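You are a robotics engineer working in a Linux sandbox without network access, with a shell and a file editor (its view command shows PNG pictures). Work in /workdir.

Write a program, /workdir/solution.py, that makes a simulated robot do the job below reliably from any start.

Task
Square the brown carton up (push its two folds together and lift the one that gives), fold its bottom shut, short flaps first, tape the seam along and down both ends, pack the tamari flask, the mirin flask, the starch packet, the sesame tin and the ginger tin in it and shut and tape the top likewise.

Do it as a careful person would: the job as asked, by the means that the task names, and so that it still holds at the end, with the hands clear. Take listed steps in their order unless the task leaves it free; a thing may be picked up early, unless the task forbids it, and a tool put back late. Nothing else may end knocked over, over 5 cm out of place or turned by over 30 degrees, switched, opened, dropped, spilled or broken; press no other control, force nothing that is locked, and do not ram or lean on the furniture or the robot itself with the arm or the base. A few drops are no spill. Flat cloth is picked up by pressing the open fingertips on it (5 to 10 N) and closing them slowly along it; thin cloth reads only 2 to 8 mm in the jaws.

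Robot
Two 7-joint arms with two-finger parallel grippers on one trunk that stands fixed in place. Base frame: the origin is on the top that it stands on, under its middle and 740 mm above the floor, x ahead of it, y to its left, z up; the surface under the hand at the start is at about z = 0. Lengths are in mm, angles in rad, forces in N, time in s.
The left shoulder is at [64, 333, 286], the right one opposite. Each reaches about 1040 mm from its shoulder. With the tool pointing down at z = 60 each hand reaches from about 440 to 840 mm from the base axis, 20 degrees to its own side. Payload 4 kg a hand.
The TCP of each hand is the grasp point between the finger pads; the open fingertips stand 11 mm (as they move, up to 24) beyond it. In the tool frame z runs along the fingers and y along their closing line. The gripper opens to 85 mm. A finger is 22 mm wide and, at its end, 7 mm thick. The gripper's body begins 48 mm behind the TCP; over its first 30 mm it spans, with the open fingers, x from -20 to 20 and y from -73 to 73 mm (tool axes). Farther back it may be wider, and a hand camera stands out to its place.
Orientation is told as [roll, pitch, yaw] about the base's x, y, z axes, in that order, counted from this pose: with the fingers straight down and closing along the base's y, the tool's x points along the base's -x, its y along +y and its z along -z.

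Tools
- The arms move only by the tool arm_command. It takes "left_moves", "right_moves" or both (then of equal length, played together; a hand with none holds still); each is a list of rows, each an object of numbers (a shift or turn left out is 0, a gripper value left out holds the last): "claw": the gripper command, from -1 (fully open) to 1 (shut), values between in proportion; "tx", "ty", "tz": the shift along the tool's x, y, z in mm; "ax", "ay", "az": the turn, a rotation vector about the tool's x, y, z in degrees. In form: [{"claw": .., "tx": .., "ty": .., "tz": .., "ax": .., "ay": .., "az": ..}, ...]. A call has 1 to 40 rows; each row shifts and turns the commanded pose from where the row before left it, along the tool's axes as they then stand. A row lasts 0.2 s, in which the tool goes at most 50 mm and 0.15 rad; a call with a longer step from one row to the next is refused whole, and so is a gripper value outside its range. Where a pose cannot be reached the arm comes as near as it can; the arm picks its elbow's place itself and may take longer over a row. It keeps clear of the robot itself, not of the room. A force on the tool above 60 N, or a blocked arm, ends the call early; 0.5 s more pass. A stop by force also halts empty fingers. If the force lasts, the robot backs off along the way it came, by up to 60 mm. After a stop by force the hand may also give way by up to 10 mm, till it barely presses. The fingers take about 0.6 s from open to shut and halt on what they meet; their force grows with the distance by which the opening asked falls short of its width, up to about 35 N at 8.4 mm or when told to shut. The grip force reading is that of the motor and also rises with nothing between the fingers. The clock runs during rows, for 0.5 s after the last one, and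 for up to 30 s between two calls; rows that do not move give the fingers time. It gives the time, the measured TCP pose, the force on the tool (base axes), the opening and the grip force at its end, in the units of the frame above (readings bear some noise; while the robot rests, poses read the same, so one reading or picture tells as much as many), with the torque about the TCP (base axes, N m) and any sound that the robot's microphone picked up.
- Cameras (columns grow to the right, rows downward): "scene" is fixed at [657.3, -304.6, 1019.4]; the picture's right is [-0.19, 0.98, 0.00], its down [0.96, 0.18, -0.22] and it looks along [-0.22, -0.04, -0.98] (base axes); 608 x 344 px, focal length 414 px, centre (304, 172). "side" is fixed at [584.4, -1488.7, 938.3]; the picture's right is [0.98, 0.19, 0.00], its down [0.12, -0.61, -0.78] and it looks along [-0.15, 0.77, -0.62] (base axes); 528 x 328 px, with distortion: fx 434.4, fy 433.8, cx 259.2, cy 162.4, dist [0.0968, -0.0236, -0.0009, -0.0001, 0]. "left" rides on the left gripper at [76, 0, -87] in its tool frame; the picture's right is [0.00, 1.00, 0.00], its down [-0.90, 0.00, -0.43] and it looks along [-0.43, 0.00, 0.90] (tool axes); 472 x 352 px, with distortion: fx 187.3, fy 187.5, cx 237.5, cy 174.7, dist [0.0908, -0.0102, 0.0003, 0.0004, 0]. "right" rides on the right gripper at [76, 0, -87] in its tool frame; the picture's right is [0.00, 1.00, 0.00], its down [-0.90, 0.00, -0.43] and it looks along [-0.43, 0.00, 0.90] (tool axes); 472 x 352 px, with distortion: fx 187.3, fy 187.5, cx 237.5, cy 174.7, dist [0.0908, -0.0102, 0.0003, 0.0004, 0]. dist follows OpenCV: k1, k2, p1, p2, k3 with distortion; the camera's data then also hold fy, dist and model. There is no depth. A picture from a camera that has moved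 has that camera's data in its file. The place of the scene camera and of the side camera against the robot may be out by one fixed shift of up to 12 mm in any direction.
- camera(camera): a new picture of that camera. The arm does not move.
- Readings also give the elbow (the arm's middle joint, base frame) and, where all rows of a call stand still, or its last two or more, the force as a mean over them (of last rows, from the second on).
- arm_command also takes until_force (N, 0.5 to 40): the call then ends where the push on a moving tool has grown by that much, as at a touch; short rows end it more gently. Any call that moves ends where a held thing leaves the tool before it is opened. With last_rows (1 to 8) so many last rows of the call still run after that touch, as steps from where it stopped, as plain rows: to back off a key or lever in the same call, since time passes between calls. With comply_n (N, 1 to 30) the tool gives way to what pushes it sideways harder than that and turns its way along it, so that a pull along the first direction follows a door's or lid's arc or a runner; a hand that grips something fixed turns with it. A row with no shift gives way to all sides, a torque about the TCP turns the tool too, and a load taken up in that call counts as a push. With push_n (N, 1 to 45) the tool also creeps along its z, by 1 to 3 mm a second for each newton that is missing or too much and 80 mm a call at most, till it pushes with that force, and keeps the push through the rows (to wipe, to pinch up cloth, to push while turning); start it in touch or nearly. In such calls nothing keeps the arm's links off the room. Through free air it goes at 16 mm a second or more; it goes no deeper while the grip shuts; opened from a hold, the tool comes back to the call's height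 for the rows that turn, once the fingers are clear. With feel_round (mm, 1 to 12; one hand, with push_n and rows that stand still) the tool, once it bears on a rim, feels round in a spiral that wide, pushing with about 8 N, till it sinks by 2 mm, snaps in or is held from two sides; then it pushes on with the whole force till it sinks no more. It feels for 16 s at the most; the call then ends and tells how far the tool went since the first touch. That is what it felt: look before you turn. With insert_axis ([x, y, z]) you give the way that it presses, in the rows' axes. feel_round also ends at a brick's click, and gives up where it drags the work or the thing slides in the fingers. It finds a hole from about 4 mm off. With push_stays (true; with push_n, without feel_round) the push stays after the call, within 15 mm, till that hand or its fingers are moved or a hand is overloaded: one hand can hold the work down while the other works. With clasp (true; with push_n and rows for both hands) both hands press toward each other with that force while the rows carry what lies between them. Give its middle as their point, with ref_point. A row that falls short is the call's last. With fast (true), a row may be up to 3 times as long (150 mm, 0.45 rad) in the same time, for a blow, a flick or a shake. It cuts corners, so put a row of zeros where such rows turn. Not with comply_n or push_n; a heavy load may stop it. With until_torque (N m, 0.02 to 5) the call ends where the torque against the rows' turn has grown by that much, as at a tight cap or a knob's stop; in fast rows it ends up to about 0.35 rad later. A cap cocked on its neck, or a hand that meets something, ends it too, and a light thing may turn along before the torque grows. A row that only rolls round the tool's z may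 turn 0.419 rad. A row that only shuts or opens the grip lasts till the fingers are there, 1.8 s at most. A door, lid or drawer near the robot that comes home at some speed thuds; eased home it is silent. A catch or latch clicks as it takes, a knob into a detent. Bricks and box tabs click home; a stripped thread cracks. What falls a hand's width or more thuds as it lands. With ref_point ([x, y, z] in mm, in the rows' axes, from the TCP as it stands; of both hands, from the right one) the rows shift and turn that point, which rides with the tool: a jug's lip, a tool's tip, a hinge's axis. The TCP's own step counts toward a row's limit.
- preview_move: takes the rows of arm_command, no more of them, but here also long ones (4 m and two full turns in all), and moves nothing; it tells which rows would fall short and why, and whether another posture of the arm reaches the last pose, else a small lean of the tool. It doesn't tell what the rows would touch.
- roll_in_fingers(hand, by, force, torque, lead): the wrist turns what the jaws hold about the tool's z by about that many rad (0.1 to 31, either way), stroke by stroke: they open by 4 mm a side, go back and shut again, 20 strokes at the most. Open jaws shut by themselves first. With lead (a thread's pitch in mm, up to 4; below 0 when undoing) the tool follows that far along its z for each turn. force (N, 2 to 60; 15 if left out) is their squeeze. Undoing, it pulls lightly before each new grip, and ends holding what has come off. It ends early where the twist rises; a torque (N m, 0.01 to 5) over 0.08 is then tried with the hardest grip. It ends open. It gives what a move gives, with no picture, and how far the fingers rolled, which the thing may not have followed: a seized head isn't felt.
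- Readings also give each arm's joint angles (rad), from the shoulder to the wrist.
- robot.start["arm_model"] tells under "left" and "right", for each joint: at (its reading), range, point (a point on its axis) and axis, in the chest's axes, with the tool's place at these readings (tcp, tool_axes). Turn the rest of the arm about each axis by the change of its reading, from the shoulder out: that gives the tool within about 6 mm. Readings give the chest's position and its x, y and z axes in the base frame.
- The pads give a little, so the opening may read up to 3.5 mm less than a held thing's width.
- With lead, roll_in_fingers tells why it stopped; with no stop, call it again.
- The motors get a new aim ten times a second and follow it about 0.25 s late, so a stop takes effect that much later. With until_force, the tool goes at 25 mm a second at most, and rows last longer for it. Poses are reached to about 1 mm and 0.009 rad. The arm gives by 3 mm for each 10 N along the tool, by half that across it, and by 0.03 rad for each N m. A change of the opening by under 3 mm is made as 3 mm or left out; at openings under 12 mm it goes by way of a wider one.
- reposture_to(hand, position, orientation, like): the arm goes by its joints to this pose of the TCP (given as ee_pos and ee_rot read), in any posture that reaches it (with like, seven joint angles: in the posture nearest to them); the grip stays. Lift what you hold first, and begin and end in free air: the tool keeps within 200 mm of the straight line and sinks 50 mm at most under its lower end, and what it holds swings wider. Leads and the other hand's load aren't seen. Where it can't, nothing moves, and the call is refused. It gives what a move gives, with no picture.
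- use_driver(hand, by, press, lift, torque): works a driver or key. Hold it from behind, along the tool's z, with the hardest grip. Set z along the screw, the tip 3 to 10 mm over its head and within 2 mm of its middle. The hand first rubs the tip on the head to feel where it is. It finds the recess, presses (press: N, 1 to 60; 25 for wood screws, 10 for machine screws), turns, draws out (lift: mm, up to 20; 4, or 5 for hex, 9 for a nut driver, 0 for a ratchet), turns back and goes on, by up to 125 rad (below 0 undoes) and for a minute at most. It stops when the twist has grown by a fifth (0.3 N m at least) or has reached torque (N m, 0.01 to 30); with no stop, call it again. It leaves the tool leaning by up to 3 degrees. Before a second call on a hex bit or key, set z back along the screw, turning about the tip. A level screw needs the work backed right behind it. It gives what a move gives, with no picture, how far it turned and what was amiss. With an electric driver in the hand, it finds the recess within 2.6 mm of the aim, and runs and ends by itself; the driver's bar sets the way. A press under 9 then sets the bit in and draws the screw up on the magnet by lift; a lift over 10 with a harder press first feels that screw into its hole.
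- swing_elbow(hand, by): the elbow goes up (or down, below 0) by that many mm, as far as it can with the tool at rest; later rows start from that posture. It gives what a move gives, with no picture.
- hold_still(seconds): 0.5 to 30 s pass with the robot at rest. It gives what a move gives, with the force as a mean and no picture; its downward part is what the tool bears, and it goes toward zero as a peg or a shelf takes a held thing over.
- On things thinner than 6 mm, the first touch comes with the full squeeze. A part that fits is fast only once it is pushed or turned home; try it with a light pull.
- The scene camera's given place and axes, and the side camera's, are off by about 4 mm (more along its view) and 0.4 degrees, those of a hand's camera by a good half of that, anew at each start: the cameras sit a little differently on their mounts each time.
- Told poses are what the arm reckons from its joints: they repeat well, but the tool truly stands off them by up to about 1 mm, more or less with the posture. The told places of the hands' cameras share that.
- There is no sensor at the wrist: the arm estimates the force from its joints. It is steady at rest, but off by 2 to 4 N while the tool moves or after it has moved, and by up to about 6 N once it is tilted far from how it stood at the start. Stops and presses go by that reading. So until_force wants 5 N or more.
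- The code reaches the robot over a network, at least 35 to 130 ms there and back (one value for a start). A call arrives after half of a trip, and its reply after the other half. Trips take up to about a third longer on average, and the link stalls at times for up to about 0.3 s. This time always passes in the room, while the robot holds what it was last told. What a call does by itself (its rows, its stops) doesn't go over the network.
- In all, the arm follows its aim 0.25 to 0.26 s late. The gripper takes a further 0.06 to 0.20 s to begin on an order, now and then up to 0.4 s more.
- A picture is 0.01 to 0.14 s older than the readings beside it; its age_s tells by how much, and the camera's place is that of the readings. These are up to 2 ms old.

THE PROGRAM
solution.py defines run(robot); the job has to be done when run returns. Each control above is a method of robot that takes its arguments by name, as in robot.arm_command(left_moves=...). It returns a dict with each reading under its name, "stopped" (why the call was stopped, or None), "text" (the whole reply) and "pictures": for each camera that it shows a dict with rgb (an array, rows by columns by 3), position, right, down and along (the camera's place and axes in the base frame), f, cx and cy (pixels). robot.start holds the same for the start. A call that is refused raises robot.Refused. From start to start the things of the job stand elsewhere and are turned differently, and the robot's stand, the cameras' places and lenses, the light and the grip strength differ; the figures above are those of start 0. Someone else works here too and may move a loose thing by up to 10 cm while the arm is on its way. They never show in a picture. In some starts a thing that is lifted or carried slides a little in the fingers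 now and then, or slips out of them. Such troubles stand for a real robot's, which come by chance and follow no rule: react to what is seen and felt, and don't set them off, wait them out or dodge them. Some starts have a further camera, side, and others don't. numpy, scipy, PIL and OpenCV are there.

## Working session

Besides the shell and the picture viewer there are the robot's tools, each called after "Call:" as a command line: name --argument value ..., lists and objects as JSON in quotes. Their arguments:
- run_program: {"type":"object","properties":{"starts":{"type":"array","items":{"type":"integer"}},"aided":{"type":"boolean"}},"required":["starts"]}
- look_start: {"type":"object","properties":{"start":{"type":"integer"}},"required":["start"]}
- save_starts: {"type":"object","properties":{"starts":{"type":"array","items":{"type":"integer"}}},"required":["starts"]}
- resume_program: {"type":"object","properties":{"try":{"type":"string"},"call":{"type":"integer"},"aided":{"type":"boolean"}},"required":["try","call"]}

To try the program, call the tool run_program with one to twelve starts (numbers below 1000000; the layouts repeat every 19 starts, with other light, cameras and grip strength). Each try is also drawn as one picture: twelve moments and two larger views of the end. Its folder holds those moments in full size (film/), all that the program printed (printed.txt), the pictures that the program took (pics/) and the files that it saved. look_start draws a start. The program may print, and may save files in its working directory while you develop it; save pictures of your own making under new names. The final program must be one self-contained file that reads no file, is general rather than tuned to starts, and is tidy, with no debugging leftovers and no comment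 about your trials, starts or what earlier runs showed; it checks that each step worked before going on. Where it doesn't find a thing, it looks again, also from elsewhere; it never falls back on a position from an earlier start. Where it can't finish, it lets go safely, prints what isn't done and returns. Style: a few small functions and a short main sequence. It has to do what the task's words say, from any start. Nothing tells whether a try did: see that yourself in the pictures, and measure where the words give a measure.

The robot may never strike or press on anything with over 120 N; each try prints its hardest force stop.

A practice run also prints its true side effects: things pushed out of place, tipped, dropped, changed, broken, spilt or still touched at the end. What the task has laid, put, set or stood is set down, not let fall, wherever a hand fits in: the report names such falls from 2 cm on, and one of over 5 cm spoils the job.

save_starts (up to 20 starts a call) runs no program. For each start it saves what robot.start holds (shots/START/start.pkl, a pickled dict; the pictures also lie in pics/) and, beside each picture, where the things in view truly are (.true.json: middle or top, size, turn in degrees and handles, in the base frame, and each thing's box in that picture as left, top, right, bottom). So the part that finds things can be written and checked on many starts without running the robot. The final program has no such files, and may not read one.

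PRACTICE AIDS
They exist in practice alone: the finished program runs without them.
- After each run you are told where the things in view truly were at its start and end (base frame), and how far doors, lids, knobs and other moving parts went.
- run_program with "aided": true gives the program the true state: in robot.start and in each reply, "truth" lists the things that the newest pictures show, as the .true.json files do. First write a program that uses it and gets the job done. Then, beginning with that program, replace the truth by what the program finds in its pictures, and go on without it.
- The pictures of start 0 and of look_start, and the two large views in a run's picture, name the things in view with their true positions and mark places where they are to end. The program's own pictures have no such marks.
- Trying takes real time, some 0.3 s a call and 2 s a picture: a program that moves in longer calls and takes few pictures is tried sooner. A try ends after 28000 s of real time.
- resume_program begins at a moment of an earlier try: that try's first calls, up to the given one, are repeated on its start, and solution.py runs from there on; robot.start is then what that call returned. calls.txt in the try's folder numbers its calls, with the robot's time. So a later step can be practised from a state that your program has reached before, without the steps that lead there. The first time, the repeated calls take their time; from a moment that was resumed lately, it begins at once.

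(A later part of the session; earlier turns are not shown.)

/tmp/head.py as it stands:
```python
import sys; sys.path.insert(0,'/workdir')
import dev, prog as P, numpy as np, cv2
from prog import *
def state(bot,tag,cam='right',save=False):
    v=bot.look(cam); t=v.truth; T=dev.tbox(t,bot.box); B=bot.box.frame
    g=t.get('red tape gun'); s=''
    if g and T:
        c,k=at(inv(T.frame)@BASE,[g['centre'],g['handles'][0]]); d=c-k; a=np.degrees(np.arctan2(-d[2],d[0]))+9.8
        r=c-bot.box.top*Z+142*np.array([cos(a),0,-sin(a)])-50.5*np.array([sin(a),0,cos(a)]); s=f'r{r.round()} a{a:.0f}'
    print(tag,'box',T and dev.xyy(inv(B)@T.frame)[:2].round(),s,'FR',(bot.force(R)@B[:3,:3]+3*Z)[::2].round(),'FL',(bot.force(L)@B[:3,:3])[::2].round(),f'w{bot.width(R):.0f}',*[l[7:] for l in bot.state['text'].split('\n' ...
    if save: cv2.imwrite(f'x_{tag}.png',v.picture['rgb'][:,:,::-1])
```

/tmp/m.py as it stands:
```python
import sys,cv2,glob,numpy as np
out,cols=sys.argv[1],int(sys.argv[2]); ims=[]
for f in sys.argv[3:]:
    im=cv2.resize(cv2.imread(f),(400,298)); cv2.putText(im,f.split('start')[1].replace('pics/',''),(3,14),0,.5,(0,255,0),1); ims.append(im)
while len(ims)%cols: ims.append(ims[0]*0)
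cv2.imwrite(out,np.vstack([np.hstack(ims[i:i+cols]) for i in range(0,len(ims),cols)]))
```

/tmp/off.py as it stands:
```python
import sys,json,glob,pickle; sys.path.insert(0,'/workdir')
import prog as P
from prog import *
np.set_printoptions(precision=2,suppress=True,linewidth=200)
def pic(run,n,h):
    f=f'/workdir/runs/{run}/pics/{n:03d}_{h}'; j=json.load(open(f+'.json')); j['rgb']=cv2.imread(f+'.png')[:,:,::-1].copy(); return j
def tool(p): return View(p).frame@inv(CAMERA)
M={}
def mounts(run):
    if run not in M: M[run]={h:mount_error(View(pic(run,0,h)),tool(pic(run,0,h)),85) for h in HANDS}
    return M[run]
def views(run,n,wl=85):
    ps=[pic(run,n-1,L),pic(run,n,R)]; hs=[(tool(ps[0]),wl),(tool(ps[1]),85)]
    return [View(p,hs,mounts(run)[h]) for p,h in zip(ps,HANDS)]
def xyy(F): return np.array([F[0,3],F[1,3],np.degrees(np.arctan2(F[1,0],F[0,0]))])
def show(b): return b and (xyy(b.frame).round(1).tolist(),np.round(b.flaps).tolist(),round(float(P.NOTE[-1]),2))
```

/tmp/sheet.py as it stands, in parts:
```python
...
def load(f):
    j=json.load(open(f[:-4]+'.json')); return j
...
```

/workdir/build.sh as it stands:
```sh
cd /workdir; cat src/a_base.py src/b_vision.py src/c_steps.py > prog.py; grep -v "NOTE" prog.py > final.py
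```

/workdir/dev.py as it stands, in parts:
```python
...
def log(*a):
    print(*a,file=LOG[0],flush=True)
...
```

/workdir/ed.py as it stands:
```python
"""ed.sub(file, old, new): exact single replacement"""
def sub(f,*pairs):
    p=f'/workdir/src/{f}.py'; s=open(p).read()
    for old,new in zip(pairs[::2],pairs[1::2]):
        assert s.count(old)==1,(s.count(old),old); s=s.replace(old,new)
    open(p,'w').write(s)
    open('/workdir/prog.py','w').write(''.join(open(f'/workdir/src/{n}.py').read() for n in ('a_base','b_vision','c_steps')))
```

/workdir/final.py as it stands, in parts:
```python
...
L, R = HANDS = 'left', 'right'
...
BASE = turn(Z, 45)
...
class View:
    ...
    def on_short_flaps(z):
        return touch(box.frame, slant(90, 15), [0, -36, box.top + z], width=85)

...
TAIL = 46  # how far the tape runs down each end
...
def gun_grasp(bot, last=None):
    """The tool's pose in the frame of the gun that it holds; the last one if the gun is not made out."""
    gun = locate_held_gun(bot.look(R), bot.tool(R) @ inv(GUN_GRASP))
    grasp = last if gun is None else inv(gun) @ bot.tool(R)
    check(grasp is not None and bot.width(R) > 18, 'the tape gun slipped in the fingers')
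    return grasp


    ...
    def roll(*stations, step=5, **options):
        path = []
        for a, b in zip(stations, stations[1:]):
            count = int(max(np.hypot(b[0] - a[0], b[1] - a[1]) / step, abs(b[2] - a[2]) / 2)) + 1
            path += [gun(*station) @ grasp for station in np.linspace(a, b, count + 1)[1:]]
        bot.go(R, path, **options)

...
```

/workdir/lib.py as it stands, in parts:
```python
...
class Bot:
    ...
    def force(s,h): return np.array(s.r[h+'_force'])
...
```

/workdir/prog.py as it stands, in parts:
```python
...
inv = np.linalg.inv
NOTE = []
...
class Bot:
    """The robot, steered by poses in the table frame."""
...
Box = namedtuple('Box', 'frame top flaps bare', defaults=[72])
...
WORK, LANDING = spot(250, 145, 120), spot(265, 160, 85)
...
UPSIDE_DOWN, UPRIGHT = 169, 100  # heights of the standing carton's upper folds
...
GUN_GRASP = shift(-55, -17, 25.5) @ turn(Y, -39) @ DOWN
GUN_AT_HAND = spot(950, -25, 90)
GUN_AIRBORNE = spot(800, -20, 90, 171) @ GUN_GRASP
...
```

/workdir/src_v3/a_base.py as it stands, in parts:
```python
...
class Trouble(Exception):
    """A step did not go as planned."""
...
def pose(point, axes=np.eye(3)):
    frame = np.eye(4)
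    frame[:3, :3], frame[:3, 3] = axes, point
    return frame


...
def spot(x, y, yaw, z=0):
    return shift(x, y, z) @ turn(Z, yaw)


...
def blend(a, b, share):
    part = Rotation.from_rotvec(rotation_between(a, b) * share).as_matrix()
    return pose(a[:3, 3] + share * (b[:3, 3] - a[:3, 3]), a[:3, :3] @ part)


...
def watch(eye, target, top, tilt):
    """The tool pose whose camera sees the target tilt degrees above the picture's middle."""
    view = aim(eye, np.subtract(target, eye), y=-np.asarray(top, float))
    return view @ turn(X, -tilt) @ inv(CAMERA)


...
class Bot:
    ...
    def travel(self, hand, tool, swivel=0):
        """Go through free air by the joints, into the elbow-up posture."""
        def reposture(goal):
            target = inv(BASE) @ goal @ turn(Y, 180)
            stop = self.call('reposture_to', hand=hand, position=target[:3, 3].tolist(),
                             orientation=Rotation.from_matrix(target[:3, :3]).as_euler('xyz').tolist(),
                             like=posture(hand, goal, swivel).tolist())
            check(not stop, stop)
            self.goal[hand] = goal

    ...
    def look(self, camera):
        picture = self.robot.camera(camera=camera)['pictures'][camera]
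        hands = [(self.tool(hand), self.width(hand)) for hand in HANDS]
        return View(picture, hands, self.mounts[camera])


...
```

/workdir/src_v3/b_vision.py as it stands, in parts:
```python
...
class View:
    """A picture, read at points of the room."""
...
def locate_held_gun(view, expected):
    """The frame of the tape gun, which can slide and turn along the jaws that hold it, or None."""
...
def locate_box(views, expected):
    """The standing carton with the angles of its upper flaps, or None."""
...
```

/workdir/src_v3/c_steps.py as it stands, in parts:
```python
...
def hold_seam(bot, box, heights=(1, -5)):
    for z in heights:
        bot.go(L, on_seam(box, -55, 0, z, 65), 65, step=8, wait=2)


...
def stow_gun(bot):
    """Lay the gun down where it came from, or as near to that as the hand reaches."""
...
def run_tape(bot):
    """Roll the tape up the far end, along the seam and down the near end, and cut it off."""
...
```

View /workdir/v/a.png

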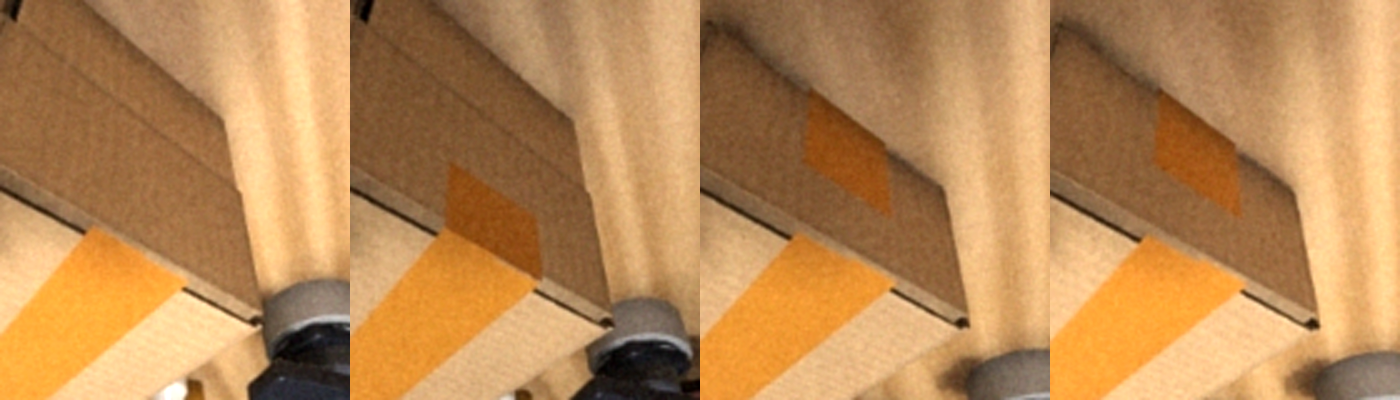

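Call:
resume_program --try "121_start443" --call 111 --aided true

```text
start 443: the program ran to its end; ended at 337 s after 22 calls; force stops 0; side effects: carton front bottom is still touched; picture: runs/122_start443/film.png
truly, at the start (base frame, mm): brown carton middle [472.0, -557.0, 2.0], turned 41.0 degrees; tamari flask middle [251.0, -516.0, 17.0], turned -25.0 degrees; brown carton inside top [500.0, -589.0, 74.0], turned 41.0 degrees; mirin flask middle [324.0, -426.0, 17.0], turned 67.0 degrees; starch packet middle [461.0, -280.0, 18.0], turned -63.0 degrees; sesame tin middle [282.0, -327.0, 19.0], turned -79.0 degrees; ginger tin middle [411.0, -368.0, 20.0], turned 96.0 degrees; carton leaflet middle [676.0, -256.0, 133.0], turned -51.0 degrees; brown carton left top flap middle [397.0, -516.0, 8.0], turned to 0.0 degrees (shut 90.0, open 0.0); brown carton front top flap middle [417.0, -494.0, 2.0], turned to 0.0 degrees (shut 90.0, open 0.0); brown carton left wall middle [450.0, -577.0, 8.0], turned to 2.0 degrees (shut 90.0, open 0.0); brown carton back top flap middle [523.0, -402.0, 11.0], turned to 0.0 degrees (shut 90.0, open 0.0); brown carton back wall middle [578.0, -465.0, 11.0], turned to 178.0 degrees (shut 90.0, open 0.0); brown carton right top flap middle [548.0, -385.0, 4.0], turned to -0.0 degrees (shut 90.0, open 0.0); brown carton left bottom flap middle [502.0, -637.0, 8.0], turned to 0.0 degrees (shut 90.0, open 0.0); brown carton front bottom flap middle [528.0, -620.0, 2.0], turned to 0.0 degrees (shut 90.0, open 0.0)
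truly, at the end (base frame, mm): brown carton middle [274.0, -92.0, 119.0], turned -73.0 degrees; tamari flask middle [251.0, -516.0, 17.0], turned -25.0 degrees; brown carton inside top [343.0, -71.0, 161.0], turned -73.0 degrees; mirin flask middle [318.0, -420.0, 17.0], turned 52.0 degrees; starch packet middle [440.0, -267.0, 18.0], turned -61.0 degrees; sesame tin middle [282.0, -327.0, 19.0], turned -79.0 degrees; ginger tin middle [389.0, -349.0, 20.0], turned 83.0 degrees; brown carton front bottom flap middle [274.0, -92.0, 203.0], turned to -1.5 degrees (shut 90.0, open 0.0); brown carton right bottom flap middle [375.0, -187.0, 199.0], turned to -0.4 degrees (shut 90.0, open 0.0); brown carton left bottom flap middle [317.0, 9.0, 199.0], turned to -0.6 degrees (shut 90.0, open 0.0); brown carton right wall middle [375.0, -187.0, 119.0], turned to 75.2 degrees (shut 90.0, open 0.0); brown carton back bottom flap middle [440.0, -79.0, 194.0], turned to -40.5 degrees (shut 90.0, open 0.0); brown carton front top flap middle [275.0, -92.0, 35.0], turned to 0.2 degrees (shut 90.0, open 0.0); brown carton left wall middle [317.0, 9.0, 119.0], turned to 75.2 degrees (shut 90.0, open 0.0); brown carton back wall middle [418.0, -86.0, 119.0], turned to 104.8 degrees (shut 90.0, open 0.0); brown carton right top flap middle [375.0, -186.0, 39.0], turned to 0.5 degrees (shut 90.0, open 0.0)
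truly, parts that move: brown carton left top flap turns from 90 (shut) to 0 (open) degrees: 0 at the start, -0.2 to 0 on the way, -0.2 at the end; brown carton front top flap turns from 90 (shut) to 0 (open) degrees: 0 at the start, -0.6 to 1.3 on the way, 0.2 at the end; brown carton left wall turns from 90 (shut) to 0 (open) degrees: 2 at the start, 2 to 132.9 on the way, 75.2 at the end; brown carton back top flap turns from 90 (shut) to 0 (open) degrees: 0 at the start, -0.1 to 1.1 on the way, 0.7 at the end; brown carton back wall turns from 90 (shut) to 0 (open) degrees: 178 at the start, 47.1 to 178 on the way, 104.8 at the end; brown carton right top flap turns from 90 (shut) to 0 (open) degrees: -0 at the start, -0 to 0.5 on the way, 0.5 at the end; brown carton left bottom flap turns from 90 (shut) to 0 (open) degrees: 0 at the start, -0.6 to 0 on the way, -0.6 at the end; brown carton front bottom flap turns from 90 (shut) to 0 (open) degrees: 0 at the start, -2.3 to 0.3 on the way, -1.5 at the end
[255.3 154.9 125. ] [ -1.  -0.  -1. -32.] [[196.6 114.6 119. ] yaw -55.0 tilt 90 bbf=-32 bw=95 fbf=-1 lbf=-1 ltf=-0 lw=85 rbf=-0 rtf=0 rw=85]
done
```

```bash
cd /workdir; cut -c1-170 runs/122_start443/log.txt; ls runs/122_start443; cat > /tmp/t1.py <<'E'
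import pickle
def main(robot):
    bot=Bot(robot); b,c,_=pickle.load(open('/tmp/b439.pkl','rb')) if 0 else (None,None,None)
    held=Box(spot(246.2,149.8,118.4),UPSIDE_DOWN,(72,70,0,-26)); bot.box=Box(spot(241.9,143.3,119),UPSIDE_DOWN,(90,)*4); bot.carrying='tape gun'
    state(bot,'a','left'); P.hold_seam(bot,held,[-6]); state(bot,'b','left')
    go=Bot.go; n=[0]
    def go2(s,hand,path,*a,**k):
        path=list(np.reshape(path,(-1,4,4))); n[0]+=1
        if n[0]>4: raise Trouble('enough')
        for i in range(0,len(path),5): go(s,hand,path[i:i+5],*a,**k); state(bot,f'{n[0]}_{i}','left',True)
    Bot.go=go2; P.run_tape(bot)
def run(robot): dev.RUN.append('121_start439'); dev.go(robot,main)
E
cat /tmp/head.py /tmp/t1.py > solution.py
```

```text
#3 290s fold_long_flaps:999 L[177. 254. 369.] e0 F[ 1.1  0.  -1.3] w0.0 R[341. 101. 369.] e0 F[ 2.1  0.6 -1.3] w85.1 
         [[196.6 114.6 119. ] yaw -55.0 tilt 90 bbf=-32 bw=95 fbf=-1 lbf=-1 ltf=-0 lw=85 rbf=-0 rtf=0 rw=85]
#5 299s fold_long_flaps:1000 L[187.  73. 293.] e0 F[-1.6  0.9 -0.9] w0.0 
#6 300s fold_long_flaps:1001 L[180.  68. 252.] e0 F[-1.3 -1.8  0.7] w0.0 
         [[196.6 114.6 119. ] yaw -55.0 tilt 90 bbf=-32 bw=95 fbf=-1 ftf=-0 lbf=-1 lw=85 rbf=-0 rtf=0 rw=85]
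#8 312s fold_long_flaps:1003 R[290. 167. 281.] e0 F[-0.3 -0.3 -1.3] w85.1 
#9 314s fold_long_flaps:1004 R[290. 167. 151.] e1 F[ 0.7 -0.3 -0.5] w85.1 
         [[196.6 114.6 119. ] yaw -55.0 tilt 90 bbf=-37 btf=1 bw=95 fbf=-1 lbf=-1 lw=85 rbf=-0 rtf=0 rw=85]
#11 322s fold_long_flaps:1006 L[236. 103. 190.] e1 F[-0.6 -0.7 -0.4] w0.0 
         [[234.8 135.8 119. ] yaw -41.0 tilt 90 bbf=-37 btf=1 bw=105 fbf=0 ftf=-0 lbf=-1 lw=75 rbf=-0 rw=75]
#13 324s fold_long_flaps:1008 R[290. 166. 281.] e1 F[ 1.8 -0.2 -0.7] w85.1 
         [[234.8 135.8 119. ] yaw -41.0 tilt 90 bbf=-37 bw=105 fbf=0 ftf=-0 lbf=-1 lw=75 rbf=-0 rtf=0 rw=75]
#15 326s fold_long_flaps:1009 R[382. 252. 258.] e1 F[ 0.8 -1.  -1.3] w0.0 
         [[234.8 135.8 119. ] yaw -41.0 tilt 90 bbf=-37 bw=105 fbf=0 ftf=-0 lbf=-1 lw=75 rbf=-0 rtf=0 rw=75]
#17 332s fold_long_flaps:1011 R[272. 184. 190.] e0 F[ 1.5 -0.2 -1.2] w0.0 
         [[234.1 135.1 119. ] yaw -41.0 tilt 90 bbf=-40 bw=105 fbf=0 ftf=0 lbf=-1 ltf=-0 lw=75 rbf=-0 rw=75]
#19 334s hold_seam:988 L[283.  93. 189.] e1 F[-2.5 -0.2 -0.8] w65.3 
#20 335s hold_seam:988 L[283.  93. 183.] e1 F[-1.1 -0.  -1.7] w65.3 
#21 337s fold_long_flaps:1013 R[289. 194. 305.] e1 F[-0.7 -0.  -0.8] w0.0 
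         [[258.8 128.7 119. ] yaw -28.0 tilt 90 bbf=-40 bw=105 fbf=-2 ftf=0 lbf=-1 lw=75 rbf=-0 rtf=0 rw=75]
calls.txt
end.state
film
film.png
log.txt
mounts.pkl
pics
printed.txt
see
solution.py
w003.png
w006.png
w009.png
w011.png
w013.png
w015.png
w017.png
w021.png
```

Call:
resume_program --try "121_start439" --call 122 --aided true

```text
start 439: the program ran to its end; ended at 348 s after 24 calls; force stops 0; side effects: carton back bottom is still touched; carton front bottom is still touched; tape gun is still touched; picture: runs/123_start439/film.png
truly, at the start (base frame, mm): brown carton middle [477.0, -697.0, 2.0], turned -41.0 degrees; tamari flask middle [335.0, -547.0, 17.0], turned -66.0 degrees; brown carton inside top [450.0, -728.0, 74.0], turned -41.0 degrees; mirin flask middle [315.0, -410.0, 17.0], turned 115.0 degrees; starch packet middle [429.0, -491.0, 18.0], turned 138.0 degrees; sesame tin middle [404.0, -359.0, 19.0], turned 169.0 degrees; ginger tin middle [549.0, -486.0, 20.0], turned 151.0 degrees; brown carton left wall middle [455.0, -677.0, 8.0], turned to 2.0 degrees (shut 90.0, open 0.0); brown carton left top flap middle [507.0, -616.0, 8.0], turned to 0.0 degrees (shut 90.0, open 0.0); brown carton front top flap middle [532.0, -633.0, 2.0], turned to 0.0 degrees (shut 90.0, open 0.0); brown carton left bottom flap middle [402.0, -737.0, 8.0], turned to 0.0 degrees (shut 90.0, open 0.0); brown carton front bottom flap middle [422.0, -760.0, 2.0], turned to 0.0 degrees (shut 90.0, open 0.0); brown carton back wall middle [583.0, -788.0, 11.0], turned to 178.0 degrees (shut 90.0, open 0.0); brown carton back top flap middle [638.0, -725.0, 11.0], turned to 0.0 degrees (shut 90.0, open 0.0); brown carton back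 bottom flap middle [528.0, -852.0, 11.0], turned to 0.0 degrees (shut 90.0, open 0.0)
truly, at the end (base frame, mm): brown carton middle [206.0, -52.0, 119.0], turned -106.0 degrees; tamari flask middle [335.0, -547.0, 17.0], turned -66.0 degrees; brown carton inside top [276.0, -72.0, 161.0], turned -106.0 degrees; mirin flask middle [315.0, -410.0, 17.0], turned 115.0 degrees; starch packet middle [429.0, -491.0, 18.0], turned 138.0 degrees; sesame tin middle [404.0, -359.0, 19.0], turned 169.0 degrees; ginger tin middle [549.0, -486.0, 20.0], turned 151.0 degrees; brown carton right bottom flap middle [258.0, -136.0, 163.0], turned to 90.0 degrees (shut 90.0, open 0.0); brown carton front bottom flap middle [241.0, -62.0, 167.0], turned to 90.4 degrees (shut 90.0, open 0.0); brown carton back bottom flap middle [310.0, -83.0, 167.0], turned to 90.3 degrees (shut 90.0, open 0.0); red tape gun middle [296.0, 14.0, 329.0], turned 74.0 degrees; brown carton right wall middle [248.0, -170.0, 119.0], turned to 89.6 degrees (shut 90.0, open 0.0); brown carton back wall middle [344.0, -92.0, 119.0], turned to 90.4 degrees (shut 90.0, open 0.0); brown carton left bottom flap middle [293.0, -9.0, 163.0], turned to 90.0 degrees (shut 90.0, open 0.0); brown carton right top flap middle [248.0, -170.0, 39.0], turned to 0.4 degrees (shut 90.0, open 0.0); brown carton left wall middle [303.0, 26.0, 119.0], turned to 89.6 degrees (shut 90.0, open 0.0)
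truly, parts that move: brown carton left wall turns from 90 (shut) to 0 (open) degrees: 2 at the start, 2 to 135 on the way, 89.6 at the end; brown carton left top flap turns from 90 (shut) to 0 (open) degrees: 0 at the start, -1.3 to 0 on the way, -0.3 at the end; brown carton front top flap turns from 90 (shut) to 0 (open) degrees: 0 at the start, 0 to 6 on the way, 1.5 at the end; brown carton left bottom flap turns from 90 (shut) to 0 (open) degrees: 0 at the start, 0 to 130.4 on the way, 90 at the end; brown carton front bottom flap turns from 90 (shut) to 0 (open) degrees: 0 at the start, -3.1 to 90.4 on the way, 90.4 at the end; brown carton back wall turns from 90 (shut) to 0 (open) degrees: 178 at the start, 45 to 178 on the way, 90.4 at the end; brown carton back top flap turns from 90 (shut) to 0 (open) degrees: 0 at the start, -6.7 to 2.1 on the way, 2.1 at the end; brown carton back bottom flap turns from 90 (shut) to 0 (open) degrees: 0 at the start, -60.2 to 90.3 on the way, 90.3 at the end
a box [-0.  0.] r[-356. -536. -214.] a10 FR [-1.  6.] FL [2. 9.] w22
b box [-1. -3.] r[-357. -533. -214.] a10 FR [-1.  6.] FL [-1. 18.] w22
1_0 box [-1. -3.] r[126.   2.  61.] a80 FR [-1.  0.] FL [-1. 18.] w22
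2_0 box [-1. -3.] r[129.   3. -28.] a82 FR [-2.  1.] FL [-1. 18.] w22
2_5 box [-1. -3.] r[129.   3. -47.] a82 FR [-2.  2.] FL [-1. 17.] w22
3_0 box [-1. -3.] r[117.   3. -46.] a81 FR [-0.  0.] FL [-1. 18.] w22
3_5 box [-1. -3.] r[116.   3. -45.] a79 FR [5. 1.] FL [-1. 18.] w22 rip
4_0 box [-1. -3.] r[118.   2. -24.] a78 FR [ 4. -0.] FL [-1. 18.] w22 rip
4_5 box [-1. -3.] r[116.   3.  -1.] a79 FR [3. 2.] FL [-0. 17.] w22 rip
4_10 box [-1. -3.] r[100.   3.  10.] a80 FR [-0.  5.] FL [-0. 17.] w22 rip
4_15 box [-1. -3.] r[85.  3. 10.] a79 FR [ 1. 16.] FL [-1. 17.] w22 rip
4_20 box [-1. -4.] r[70.  4. 10.] a77 FR [ 1. 17.] FL [-0. 17.] w22
TROUBLE enough ['run_tape:1199']
```

```bash
cd /workdir; cat > /tmp/o2.py <<'E'
import sys,os; sys.path.insert(0,'/tmp')
from off import *
from multiprocessing import Pool
def job(r):
    out=[]; line=''
    for f in sorted(glob.glob(f'/workdir/runs/{r}/pics/*_right.png'))[12:]:
        n=int(os.path.basename(f)[:3]); p=pic(r,n,R); T=tool(p); x,y,z=T[:3,3]
        if os.path.exists(f.replace(f'{n:03d}_right',f'{n-1:03d}_left')) and abs(x-341)<4 and abs(y-101)<4 and pic(r,n-1,L)['position'][2]<400 and tool(pic(r,n-1,L))[2,3]<215 and tool(pic(r,n-1,L))[0,3]>200:
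            top=169 if tool(pic(r,n-1,L))[2,3]>150 else 100
            b=locate_box(views(r,n,65),Box(WORK,top,(90,)*4)); out.append(line); line=f'{r[-3:]} {n} box{xyy(b.frame).round().astype(int)}' if b else 'nobox'; continue
        air=abs(x-817)<5 and abs(z-196)<4
        if air or (150<x<330 and z>270 and 0<y<290 and abs(x-341)>20 and T[2,2]>-.7):
            g=locate_held_gun(View(p,[(T,22)],mounts(r)[R]),T@inv(GUN_GRASP))
            if g is None: line+=' None'; continue
            G=inv(g)@T; line+=f' | {G[0,3]:.0f} {G[2,3]:.0f} a{np.degrees(np.arctan2(G[0,2],-G[2,2])):.0f} q{P.NOTE[-1]*100:.0f}'
    return '\n'.join(out[1:]+[line])
with Pool(8) as p: print(*p.map(job,['121_start%d'%s for s in (439,452,441,444,446,453)]+['109_start434']),sep='\n')
E
nproc; OMP_NUM_THREADS=1 timeout 100 python /tmp/o2.py; grep -v '^   ' runs/123_start439/log.txt | cut -c1-90 | tail -4; grep held runs/123_start439/log.txt | cut -c1-150; ls runs/121_start452/pics | grep -c png; python /tmp/m.py v/a.png 4 runs/121_start439/pics/16[24]*.png runs/121_start452/pics/16[35]*.png
```

```text
2
 | -53 25 a39 q68 | -54 26 a39 q76 | -61 27 a35 q68 | -61 25 a36 q63 | -60 25 a36 q58
452 210 box[247 135 117] | -55 27 a39 q75 | -55 28 a39 q81 | -55 27 a39 q74 | -55 28 a39 q65 | -55 25 a39 q71
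452 274 box[251 125 117] | -55 25 a39 q72 | -54 25 a39 q78 | -55 27 a39 q75 | -55 28 a38 q63 | -55 25 a39 q72
452 338 box[254 115 117] | -55 25 a40 q73 | -54 24 a40 q79 | -55 27 a39 q74 | -55 27 a39 q68 | -56 26 a39 q73
452 600 box[247 145 120] | -56 25 a39 q73 | -56 25 a39 q78 | -56 27 a39 q74 | -55 25 a39 q63 | -56 26 a39 q70
452 661 box[249 145 120] | -55 25 a39 q71 | -55 24 a40 q77 | -55 26 a39 q75 | -56 28 a39 q67 | -56 26 a39 q72
452 723 box[250 144 120] | -56 28 a39 q72 | -56 28 a39 q78 | -56 27 a39 q76 | -56 28 a39 q67 | -55 26 a39 q71
452 784 box[250 143 120] | -54 24 a40 q71 | -55 26 a39 q77 | -55 27 a39 q76 | -55 27 a39 q69 | -55 25 a39 q70
441 412 box[254 146 121] | -59 28 a39 q68 | -59 29 a42 q82 | -59 29 a42 q75 | -58 29 a42 q71 | -59 28 a41 q74
444 400 box[250 147 120] | -56 25 a40 q70 | -56 25 a40 q83 | -56 26 a40 q74 | -56 27 a40 q70 | -56 24 a40 q69
446 405 box[249 148 120] | -55 24 a40 q69 | -54 27 a44 q88 | -56 31 a43 q82 | -55 28 a44 q86 | -56 29 a43 q77
453 409 box[254 147 120] | -56 26 a40 q68 | -57 27 a40 q78 | -58 29 a39 q75 | -56 27 a40 q71 | -57 26 a39 q64
 | -55 26 a39 q70 | -55 26 a39 q77 | -56 27 a39 q69 | -55 26 a39 q73 | -58 25 a39 q63
#19 345s run_tape:1198 R[192. 228. 379.] e1 F[0.4 0.1 2.3] w22.0 heard: rip 
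#21 346s run_tape:1198 R[200. 212. 379.] e6 F[-0.6  0.8 13.4] w22.0 heard: rip 
#23 348s run_tape:1198 R[211. 194. 379.] e6 F[-0.9  0.9 14.3] w22.0 
TROUBLE enough ['run_tape:1199']
   #6 gun_grasp:1156 locate_held_gun q0.75 [-54.5 -17.   26.2] a38.3 [-53.9 -17.   26.5] a38.2
167
```

View /workdir/v/a.png

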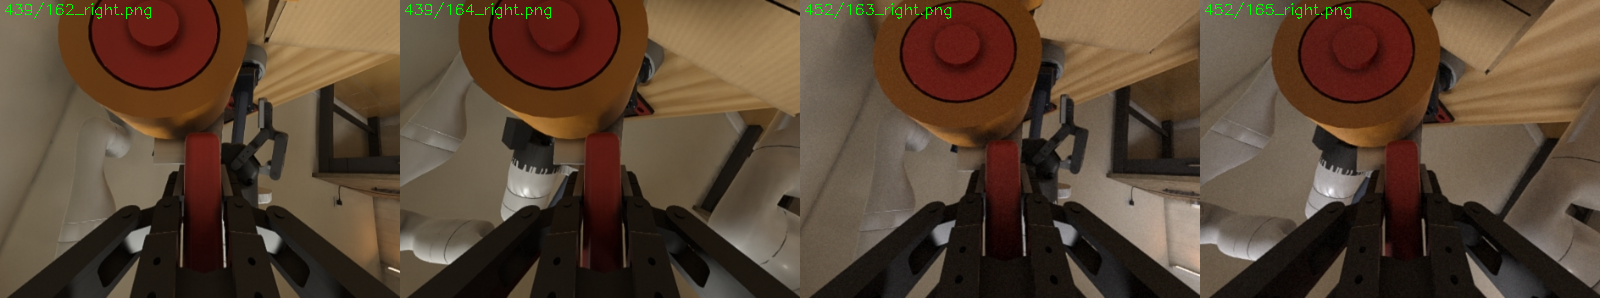

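```bash
cd /workdir; python - <<'E'
import sys; sys.path.insert(0,'/tmp')
from off import *
r='121_start452'; pickle.dump(mounts(r),open(f'runs/{r}/mounts.pkl','wb'))
b=Box(WORK,UPSIDE_DOWN,(0,0,0,-26)); b=locate_box(views(r,96),b); b=locate_box(views(r,110),b._replace(flaps=(70,70,*b.flaps[2:]))); c=locate_box(views(r,130,65),b._replace(flaps=(90,)*4)); print(show(b),show(c))
open('/tmp/t1.py','w').write(f'''
def main(robot):
    bot=Bot(robot); held=Box(spot(*{xyy(b.frame).tolist()}),UPSIDE_DOWN,(72,70,0,-26)); bot.box=Box(spot(*{xyy(c.frame).tolist()}),UPSIDE_DOWN,(90,)*4); bot.carrying='tape gun'
    P.hold_seam(bot,held,[-6]); go=Bot.go; n=[0]
    def go2(s,hand,path,*a,**k):
        n[0]+=1; go(s,hand,path,*a,**k)
        if n[0]>5: state(bot,f'{{n[0]}}','right' if n[0]<9 else 'left',True)
    Bot.go=go2; P.run_tape(bot); Bot.go=go
    bot.go(R,pose([520,40,300],blend(bot.goal[R],GUN_AIRBORNE,.4)[:3,:3])); cv2.imwrite('x_side.png',bot.look('scene').picture['rgb'][:,:,::-1])
    bot.homes['tape gun']=GUN_AT_HAND; P.stow_gun(bot); bot.travel(R, bot.box.frame @ watch([-205, -80, 299], [-100, 0, 139], -Z, 15)); cv2.imwrite('x_end.png',bot.look(R).picture['rgb'][:,:,::-1])
def run(robot): dev.RUN.append('121_start452'); dev.go(robot,main)
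''')
E
cat /tmp/head.py /tmp/t1.py > solution.py; sed -n 118,156p runs/121_start452/calls.txt | awk '{printf "%s %s %s; ",$1,$2,substr($4,1,3)}'; echo; sed -n 112,152p runs/121_start453/calls.txt | awk '{printf "%s %s %s; ",$1,$2,substr($4,1,3)}'
```

```text
([245.2, 143.6, 117.5], [72, 72, 0, -32], 0.46) ([247.1, 141.4, 120.2], [90, 90, 90, 90], 0.46)
118 320.2 rep; 119 320.2 cam; 120 321.3 arm; 121 324.2 arm; 122 325.9 arm; 123 326.9 arm; 124 328.6 arm; 125 328.7 cam; 126 330.1 arm; 127 334.5 arm; 128 334.5 cam; 129 336.5 arm; 130 339.3 arm; 131 344.7 arm; 132 346.4 arm; 133 346.5 cam; 134 350.4 arm; 135 350.5 cam; 136 354.4 arm; 137 357.2 arm; 138 360.0 arm; 139 361.7 arm; 140 363.9 arm; 141 366.1 arm; 142 369.3 arm; 143 372.5 arm; 144 373.9 arm; 145 375.6 arm; 146 378.6 arm; 147 378.6 cam; 148 380.6 arm; 149 383.3 arm; 150 385.2 arm; 151 386.8 arm; 152 388.0 arm; 153 397.2 rep; 154 398.0 arm; 155 407.7 rep; 156 407.8 cam; 
112 301.6 arm; 113 303.5 arm; 114 307.7 arm; 115 309.1 arm; 116 309.1 cam; 117 309.9 arm; 118 316.9 rep; 119 316.9 cam; 120 317.9 arm; 121 320.9 arm; 122 322.6 arm; 123 323.5 arm; 124 325.3 arm; 125 325.3 cam; 126 326.6 arm; 127 331.0 arm; 128 331.1 cam; 129 333.1 arm; 130 335.9 arm; 131 341.2 arm; 132 342.8 arm; 133 342.9 cam; 134 346.8 arm; 135 346.9 cam; 136 350.9 arm; 137 353.6 arm; 138 356.4 arm; 139 358.1 arm; 140 360.3 arm; 141 362.5 arm; 142 365.6 arm; 143 368.6 arm; 144 370.0 arm; 145 371.5 arm; 146 374.4 arm; 147 374.5 cam; 148 376.3 arm; 149 378.9 arm; 150 380.8 arm; 151 382.3 arm; 152 383.3 arm; 
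```

Call:
resume_program --try "121_start452" --call 125 --aided true

```text
start 452: the program ran to its end; ended at 398 s after 40 calls; force stops 0; side effects: none; picture: runs/124_start452/film.png
truly, at the start (base frame, mm): brown carton middle [533.0, -620.0, 2.0], turned -34.0 degrees; tamari flask middle [233.0, -543.0, 17.0], turned -46.0 degrees; brown carton inside top [510.0, -655.0, 74.0], turned -34.0 degrees; mirin flask middle [592.0, -432.0, 17.0], turned -61.0 degrees; starch packet middle [397.0, -515.0, 18.0], turned -125.0 degrees; sesame tin middle [483.0, -446.0, 19.0], turned 142.0 degrees; ginger tin middle [311.0, -495.0, 20.0], turned 104.0 degrees; brown carton left wall middle [509.0, -603.0, 8.0], turned to 2.0 degrees (shut 90.0, open 0.0); brown carton left top flap middle [554.0, -537.0, 8.0], turned to 0.0 degrees (shut 90.0, open 0.0); brown carton front top flap middle [581.0, -551.0, 2.0], turned to 0.0 degrees (shut 90.0, open 0.0); brown carton left bottom flap middle [464.0, -669.0, 8.0], turned to 0.0 degrees (shut 90.0, open 0.0); brown carton front bottom flap middle [486.0, -689.0, 2.0], turned to 0.0 degrees (shut 90.0, open 0.0); brown carton back wall middle [649.0, -699.0, 11.0], turned to 178.0 degrees (shut 90.0, open 0.0); brown carton back top flap middle [696.0, -630.0, 11.0], turned to 0.0 degrees (shut 90.0, open 0.0); brown carton back bottom flap middle [602.0, -768.0, 11.0], turned to 0.0 degrees (shut 90.0, open 0.0); carton leaflet middle [755.0, -363.0, 133.0], turned -44.0 degrees
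truly, at the end (base frame, mm): brown carton middle [201.0, -50.0, 119.0], turned -107.0 degrees; tamari flask middle [233.0, -543.0, 17.0], turned -46.0 degrees; brown carton inside top [270.0, -71.0, 161.0], turned -107.0 degrees; mirin flask middle [592.0, -432.0, 17.0], turned -61.0 degrees; starch packet middle [397.0, -515.0, 18.0], turned -125.0 degrees; sesame tin middle [483.0, -446.0, 19.0], turned 142.0 degrees; ginger tin middle [311.0, -495.0, 20.0], turned 104.0 degrees; brown carton right bottom flap middle [252.0, -136.0, 163.0], turned to 90.0 degrees (shut 90.0, open 0.0); brown carton right wall middle [241.0, -170.0, 119.0], turned to 88.3 degrees (shut 90.0, open 0.0); brown carton back bottom flap middle [304.0, -85.0, 167.0], turned to 90.3 degrees (shut 90.0, open 0.0); brown carton front bottom flap middle [236.0, -61.0, 167.0], turned to 90.3 degrees (shut 90.0, open 0.0); brown carton left bottom flap middle [288.0, -9.0, 163.0], turned to 90.0 degrees (shut 90.0, open 0.0); brown carton back wall middle [338.0, -95.0, 119.0], turned to 91.7 degrees (shut 90.0, open 0.0); brown carton left wall middle [299.0, 25.0, 119.0], turned to 88.3 degrees (shut 90.0, open 0.0); brown carton right top flap middle [241.0, -170.0, 39.0], turned to 0.8 degrees (shut 90.0, open 0.0); brown carton back top flap middle [338.0, -95.0, 35.0], turned to 0.6 degrees (shut 90.0, open 0.0)
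truly, parts that move: brown carton left wall turns from 90 (shut) to 0 (open) degrees: 2 at the start, 2 to 134.6 on the way, 88.3 at the end; brown carton left top flap turns from 90 (shut) to 0 (open) degrees: 0 at the start, -0.7 to 0 on the way, -0.6 at the end; brown carton front top flap turns from 90 (shut) to 0 (open) degrees: 0 at the start, 0 to 7.1 on the way, 1.7 at the end; brown carton left bottom flap turns from 90 (shut) to 0 (open) degrees: 0 at the start, 0 to 129.4 on the way, 90 at the end; brown carton front bottom flap turns from 90 (shut) to 0 (open) degrees: 0 at the start, -2.9 to 90.4 on the way, 90.3 at the end; brown carton back wall turns from 90 (shut) to 0 (open) degrees: 178 at the start, 45.4 to 178 on the way, 91.7 at the end; brown carton back top flap turns from 90 (shut) to 0 (open) degrees: 0 at the start, -7.7 to 2.4 on the way, 0.6 at the end; brown carton back bottom flap turns from 90 (shut) to 0 (open) degrees: 0 at the start, -60.1 to 90.3 on the way, 90.3 at the end
6 box [3. 4.] r[-3. -6. 12.] a50 FR [-3. 10.] FL [2. 0.] w23 rip, rip
7 box [3. 3.] r[-82.  -6.  13.] a25 FR [-5.  5.] FL [2. 0.] w23 rip, rip, rip
8 box [2. 1.] r[-82.  -5.  13.] a25 FR [-4.  4.] FL [ 6. 27.] w23
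9 box [2. 1.] r[-134.   -8.   -1.] a29 FR [-6. -6.] FL [ 6. 27.] w22
10 box [2. 1.] r[-123.   -1.  -12.] a29 FR [-5. -5.] FL [ 6. 27.] w22
11 box [2. 1.] r[-121.   -0.  -11.] a29 FR [-5. -6.] FL [ 6. 27.] w22
12 box [2. 1.] r[-119.   -0.  -44.] a29 FR [-4. -5.] FL [ 6. 27.] w22
13 box [2. 1.] r[-120.    2.  -46.] a53 FR [-8. -4.] FL [ 6. 27.] w22 snap
14 box [2. 1.] r[-171.    0.   60.] a50 FR [-6. -5.] FL [ 6. 27.] w22
15 box [2. 5.] r[-170.   -8.   61.] a49 FR [-6. -5.] FL [1. 1.] w22
done
```

```bash
cd /workdir; D=runs/124_start452; grep run_tape $D/log.txt | cut -c1-110 | tail -11; python /tmp/m.py v/a.png 4 $D/x_{9,10,11,12,13,14,15,end}.png
```

```text
#7 347s run_tape:1199 L[132. 119. 247.] e6 F[-1.6  1.3  0.2] w85.2 
#9 351s run_tape:1201 R[297.  52. 354.] e5 F[ 1.3 -3.   6.8] w22.8 heard: rip, rip 
#12 356s run_tape:1203 R[366. -72. 297.] e3 F[ 2.  -4.2  1.6] w22.8 heard: rip, rip, rip 
#14 358s run_tape:1204 L[222. 176. 182.] e7 F[-3.3  5.1 26.7] w85.7 
#16 361s run_tape:1205 R[ 389. -110.  293.] e3 F[ 2.6 -5.2 -8.8] w22.1 
#18 363s run_tape:1207 R[ 378. -104.  282.] e2 F[ 2.6 -3.7 -8. ] w22.1 
#20 366s run_tape:1209 R[ 377. -103.  282.] e0 F[ 2.1 -4.5 -8.5] w22.1 
#22 368s run_tape:1210 R[ 376. -100.  250.] e0 F[ 1.6 -4.2 -7.6] w22.1 
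#24 371s run_tape:1212 R[342. -45. 302.] e1 F[ 3.9 -6.9 -6.5] w22.1 heard: snap 
#26 374s run_tape:1213 R[374. -98. 402.] e1 F[ 2.9 -5.2 -8. ] w22.1 
#28 376s run_tape:1215 L[186. 156. 328.] e5 F[-1.4 -0.1  1.3] w85.2 
```

View /workdir/v/a.png

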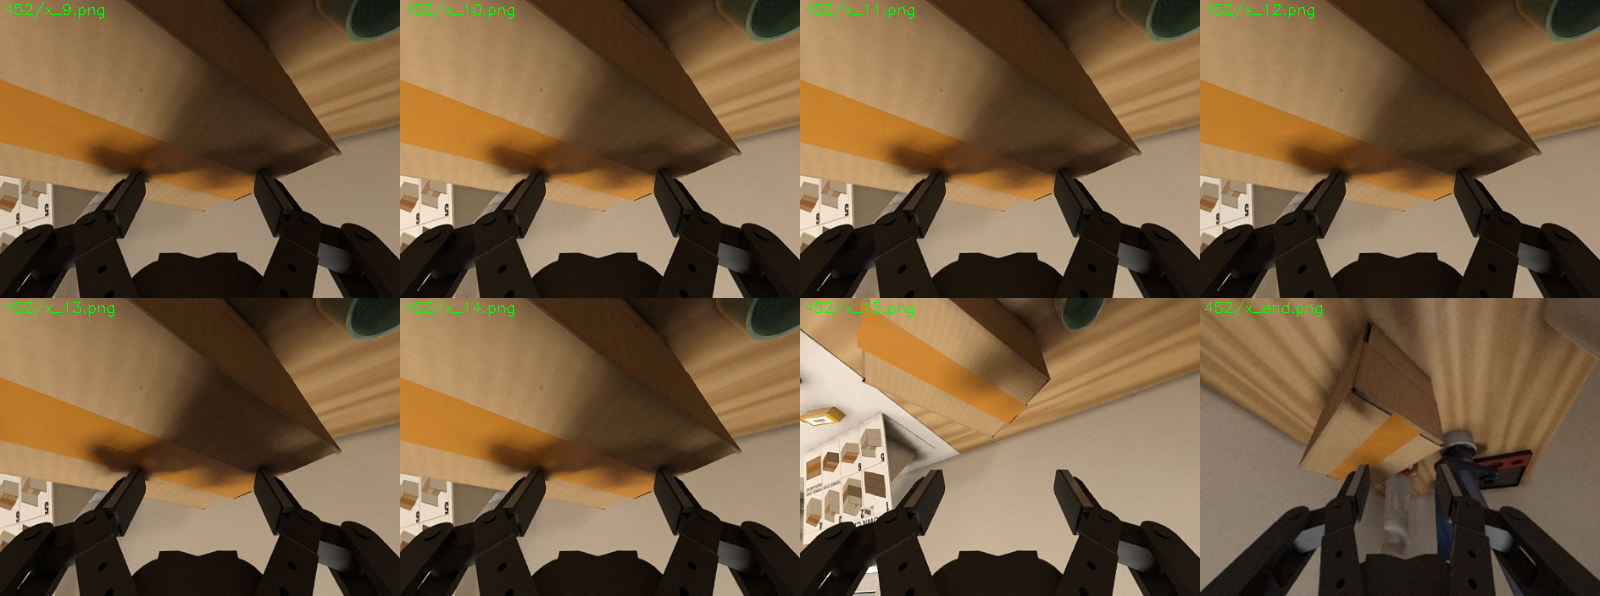

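```bash
cd /workdir; python - <<'E'
import glob,re,numpy as np
o=[]
for f in sorted(glob.glob('runs/*/log.txt'))[-200:]:
    n=int(f.split('/')[1][:3])
    if n<85: continue
    L=[l for l in open(f) if 'run_tape' in l and ' R[' in l and l[0]=='#']
    for i,l in enumerate(L):
        if 'snap' in l and i>=3:
            g=lambda s:round(-np.array(re.search(r'F\[(.*?)\]',s)[1].split(),float)[:2]@[-.5,.866],1)
            o.append([g(s) for s in L[i-3:i]])
o=np.array(o); print(len(o)); print(np.percentile(o,[0,10,50,90,100],axis=0).round(1))
E
cat > e_tmp.py <<'E'
from ed import sub
sub('a_base','''    def call(self, control''','''    def force(self, hand):
        return BASE[:3, :3] @ self.state[hand + '_force']

    def call(self, control''')
sub('c_steps','''    roll((102, -TAIL, 82), (102, -6, 82), (101, 4, 82), (97, 10, 82), (86, 10, 82), (80, 5, 82), (60, 4, 80))
''','''    roll((102, -TAIL, 82), (102, -6, 82))
    grasp = gun_grasp(bot, grasp)
    roll((102, -6, 82), (101, 4, 82), (97, 10, 82), (86, 10, 82), (80, 5, 82), (60, 4, 80))
''',
'''    press = dict(push_n=7, insert_axis=(box.frame[:3, 0] @ bot.goal[R][:3, :3]).tolist())
''','''    inward = box.frame[:3, 0]
    offset = -bot.force(R) @ inward  # what the arm reads as a push while the roller is still in the air
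    press = dict(push_n=float(np.clip(offset + 6, 7, 14)), insert_axis=(inward @ bot.goal[R][:3, :3]).tolist())
''',
'on_short_flaps(-30)','on_short_flaps(-20)')
E
python e_tmp.py; sh build.sh; awk 'length>110' final.py; sed -i 's/if n\[0\]>5: state/if n[0]>3: state/; s/if n\[0\]<9 else/if n[0]<10 else/' /tmp/t1.py; cat /tmp/head.py /tmp/t1.py > solution.py
```

```text
30
[[-5.  -3.8 -0.4]
 [-3.9 -0.1  4.8]
 [-0.1  4.8  5.9]
 [ 3.1  5.8  7.4]
 [ 4.5  6.3  7.8]]
    press = dict(push_n=float(np.clip(offset + 6, 7, 14)), insert_axis=(inward @ bot.goal[R][:3, :3]).tolist())
```

Call:
resume_program --try "121_start452" --call 125 --aided true

```text
start 452: the program ran to its end; ended at 398 s after 45 calls; force stops 0; side effects: none; picture: runs/125_start452/film.png
truly, at the start (base frame, mm): brown carton middle [533.0, -620.0, 2.0], turned -34.0 degrees; tamari flask middle [233.0, -543.0, 17.0], turned -46.0 degrees; brown carton inside top [510.0, -655.0, 74.0], turned -34.0 degrees; mirin flask middle [592.0, -432.0, 17.0], turned -61.0 degrees; starch packet middle [397.0, -515.0, 18.0], turned -125.0 degrees; sesame tin middle [483.0, -446.0, 19.0], turned 142.0 degrees; ginger tin middle [311.0, -495.0, 20.0], turned 104.0 degrees; brown carton left wall middle [509.0, -603.0, 8.0], turned to 2.0 degrees (shut 90.0, open 0.0); brown carton left top flap middle [554.0, -537.0, 8.0], turned to 0.0 degrees (shut 90.0, open 0.0); brown carton front top flap middle [581.0, -551.0, 2.0], turned to 0.0 degrees (shut 90.0, open 0.0); brown carton left bottom flap middle [464.0, -669.0, 8.0], turned to 0.0 degrees (shut 90.0, open 0.0); brown carton front bottom flap middle [486.0, -689.0, 2.0], turned to 0.0 degrees (shut 90.0, open 0.0);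 brown carton back wall middle [649.0, -699.0, 11.0], turned to 178.0 degrees (shut 90.0, open 0.0); brown carton back top flap middle [696.0, -630.0, 11.0], turned to 0.0 degrees (shut 90.0, open 0.0); brown carton back bottom flap middle [602.0, -768.0, 11.0], turned to 0.0 degrees (shut 90.0, open 0.0); carton leaflet middle [755.0, -363.0, 133.0], turned -44.0 degrees
truly, at the end (base frame, mm): brown carton middle [201.0, -50.0, 119.0], turned -106.0 degrees; tamari flask middle [233.0, -543.0, 17.0], turned -46.0 degrees; brown carton inside top [270.0, -70.0, 161.0], turned -106.0 degrees; mirin flask middle [592.0, -432.0, 17.0], turned -61.0 degrees; starch packet middle [397.0, -515.0, 18.0], turned -125.0 degrees; sesame tin middle [483.0, -446.0, 19.0], turned 142.0 degrees; ginger tin middle [311.0, -495.0, 20.0], turned 104.0 degrees; brown carton right bottom flap middle [252.0, -136.0, 163.0], turned to 90.0 degrees (shut 90.0, open 0.0); brown carton right wall middle [241.0, -170.0, 119.0], turned to 88.4 degrees (shut 90.0, open 0.0); brown carton back bottom flap middle [304.0, -84.0, 167.0], turned to 90.3 degrees (shut 90.0, open 0.0); brown carton front bottom flap middle [235.0, -60.0, 167.0], turned to 90.3 degrees (shut 90.0, open 0.0); brown carton left bottom flap middle [287.0, -8.0, 163.0], turned to 90.0 degrees (shut 90.0, open 0.0); brown carton back wall middle [338.0, -94.0, 119.0], turned to 91.6 degrees (shut 90.0, open 0.0); brown carton left wall middle [299.0, 26.0, 119.0], turned to 88.4 degrees (shut 90.0, open 0.0); brown carton right top flap middle [241.0, -169.0, 39.0], turned to 0.8 degrees (shut 90.0, open 0.0); brown carton back top flap middle [338.0, -94.0, 35.0], turned to 0.3 degrees (shut 90.0, open 0.0)
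truly, parts that move: brown carton left wall turns from 90 (shut) to 0 (open) degrees: 2 at the start, 2 to 88.4 on the way, 88.4 at the end; brown carton left top flap turns from 90 (shut) to 0 (open) degrees: 0 at the start, 0 to 0 on the way, 0 at the end; brown carton front top flap turns from 90 (shut) to 0 (open) degrees: 0 at the start, 0 to 2.8 on the way, 1.6 at the end; brown carton left bottom flap turns from 90 (shut) to 0 (open) degrees: 0 at the start, 0 to 90 on the way, 90 at the end; brown carton front bottom flap turns from 90 (shut) to 0 (open) degrees: 0 at the start, 0 to 90.4 on the way, 90.3 at the end; brown carton back wall turns from 90 (shut) to 0 (open) degrees: 178 at the start, 91.6 to 178 on the way, 91.6 at the end; brown carton back top flap turns from 90 (shut) to 0 (open) degrees: 0 at the start, 0 to 2.5 on the way, 0.3 at the end; brown carton back bottom flap turns from 90 (shut) to 0 (open) degrees: 0 at the start, 0 to 90.3 on the way, 90.3 at the end
4 box [1. 3.] r[118.  -2.  -6.] a77 FR [ 2. -4.] FL [ 1. 21.] w22 rip
5 box [3. 4.] r[67. -1. 10.] a77 FR [-3. 15.] FL [ 2. 21.] w22 rip, rip
6 box [3. 4.] r[67. -1. 10.] a77 FR [-3. 14.] FL [0. 1.] w22
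7 box [3. 4.] r[-1. -5. 12.] a49 FR [-3. 11.] FL [-0.  0.] w23 rip, rip
8 box [3. 3.] r[-81.  -5.  13.] a25 FR [-4.  6.] FL [-0.  0.] w23 rip, rip
9 box [2. 1.] r[-80.  -4.  13.] a25 FR [-4.  5.] FL [ 3. 26.] w23
10 box [2. 1.] r[-134.   -6.   -3.] a29 FR [-5. -6.] FL [ 3. 26.] w22 rip
11 box [2. 1.] r[-122.   -0.  -14.] a29 FR [-6. -4.] FL [ 3. 26.] w22
12 box [2. 1.] r[-117.   -0.  -15.] a30 FR [-8. -4.] FL [ 3. 26.] w22
13 box [2. 1.] r[-117.   -1.  -49.] a31 FR [-11.  -2.] FL [ 3. 26.] w22 rip
14 box [2. 1.] r[-119.    1.  -50.] a54 FR [-10.  -4.] FL [ 3. 26.] w22 snap
15 box [2. 1.] r[-171.   -1.   59.] a50 FR [-5. -5.] FL [ 3. 26.] w22
16 box [3. 6.] r[-170.   -5.   60.] a49 FR [-5. -5.] FL [1. 0.] w22
done
```

```bash
cd /workdir; D=runs/125_start452; grep held $D/log.txt | cut -c1-110; python /tmp/m.py v/a.png 1 $D/x_end.png
```

```text
   #3 gun_grasp:1159 locate_held_gun q0.76 [-56.6 -17.   26.6] a38.6 [-56.1 -17.   25.4] a39.3
   #8 gun_grasp:1159 locate_held_gun q0.73 [-55.6 -17.   25.9] a38.9 [-55.3 -17.   25.9] a38.5
   #13 gun_grasp:1159 locate_held_gun q0.66 [-55.1 -17.   26.2] a39.1 [-55.7 -17.   26.2] a38.9
   #16 gun_grasp:1159 locate_held_gun q0.53 [-53.7 -17.   22. ] a41.3 [-55.  -17.   25.7] a38.6
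   #39 gun_grasp:1159 locate_held_gun q0.68 [-54.4 -17.   24.8] a38.9 [-55.4 -17.   24.7] a38.8
```

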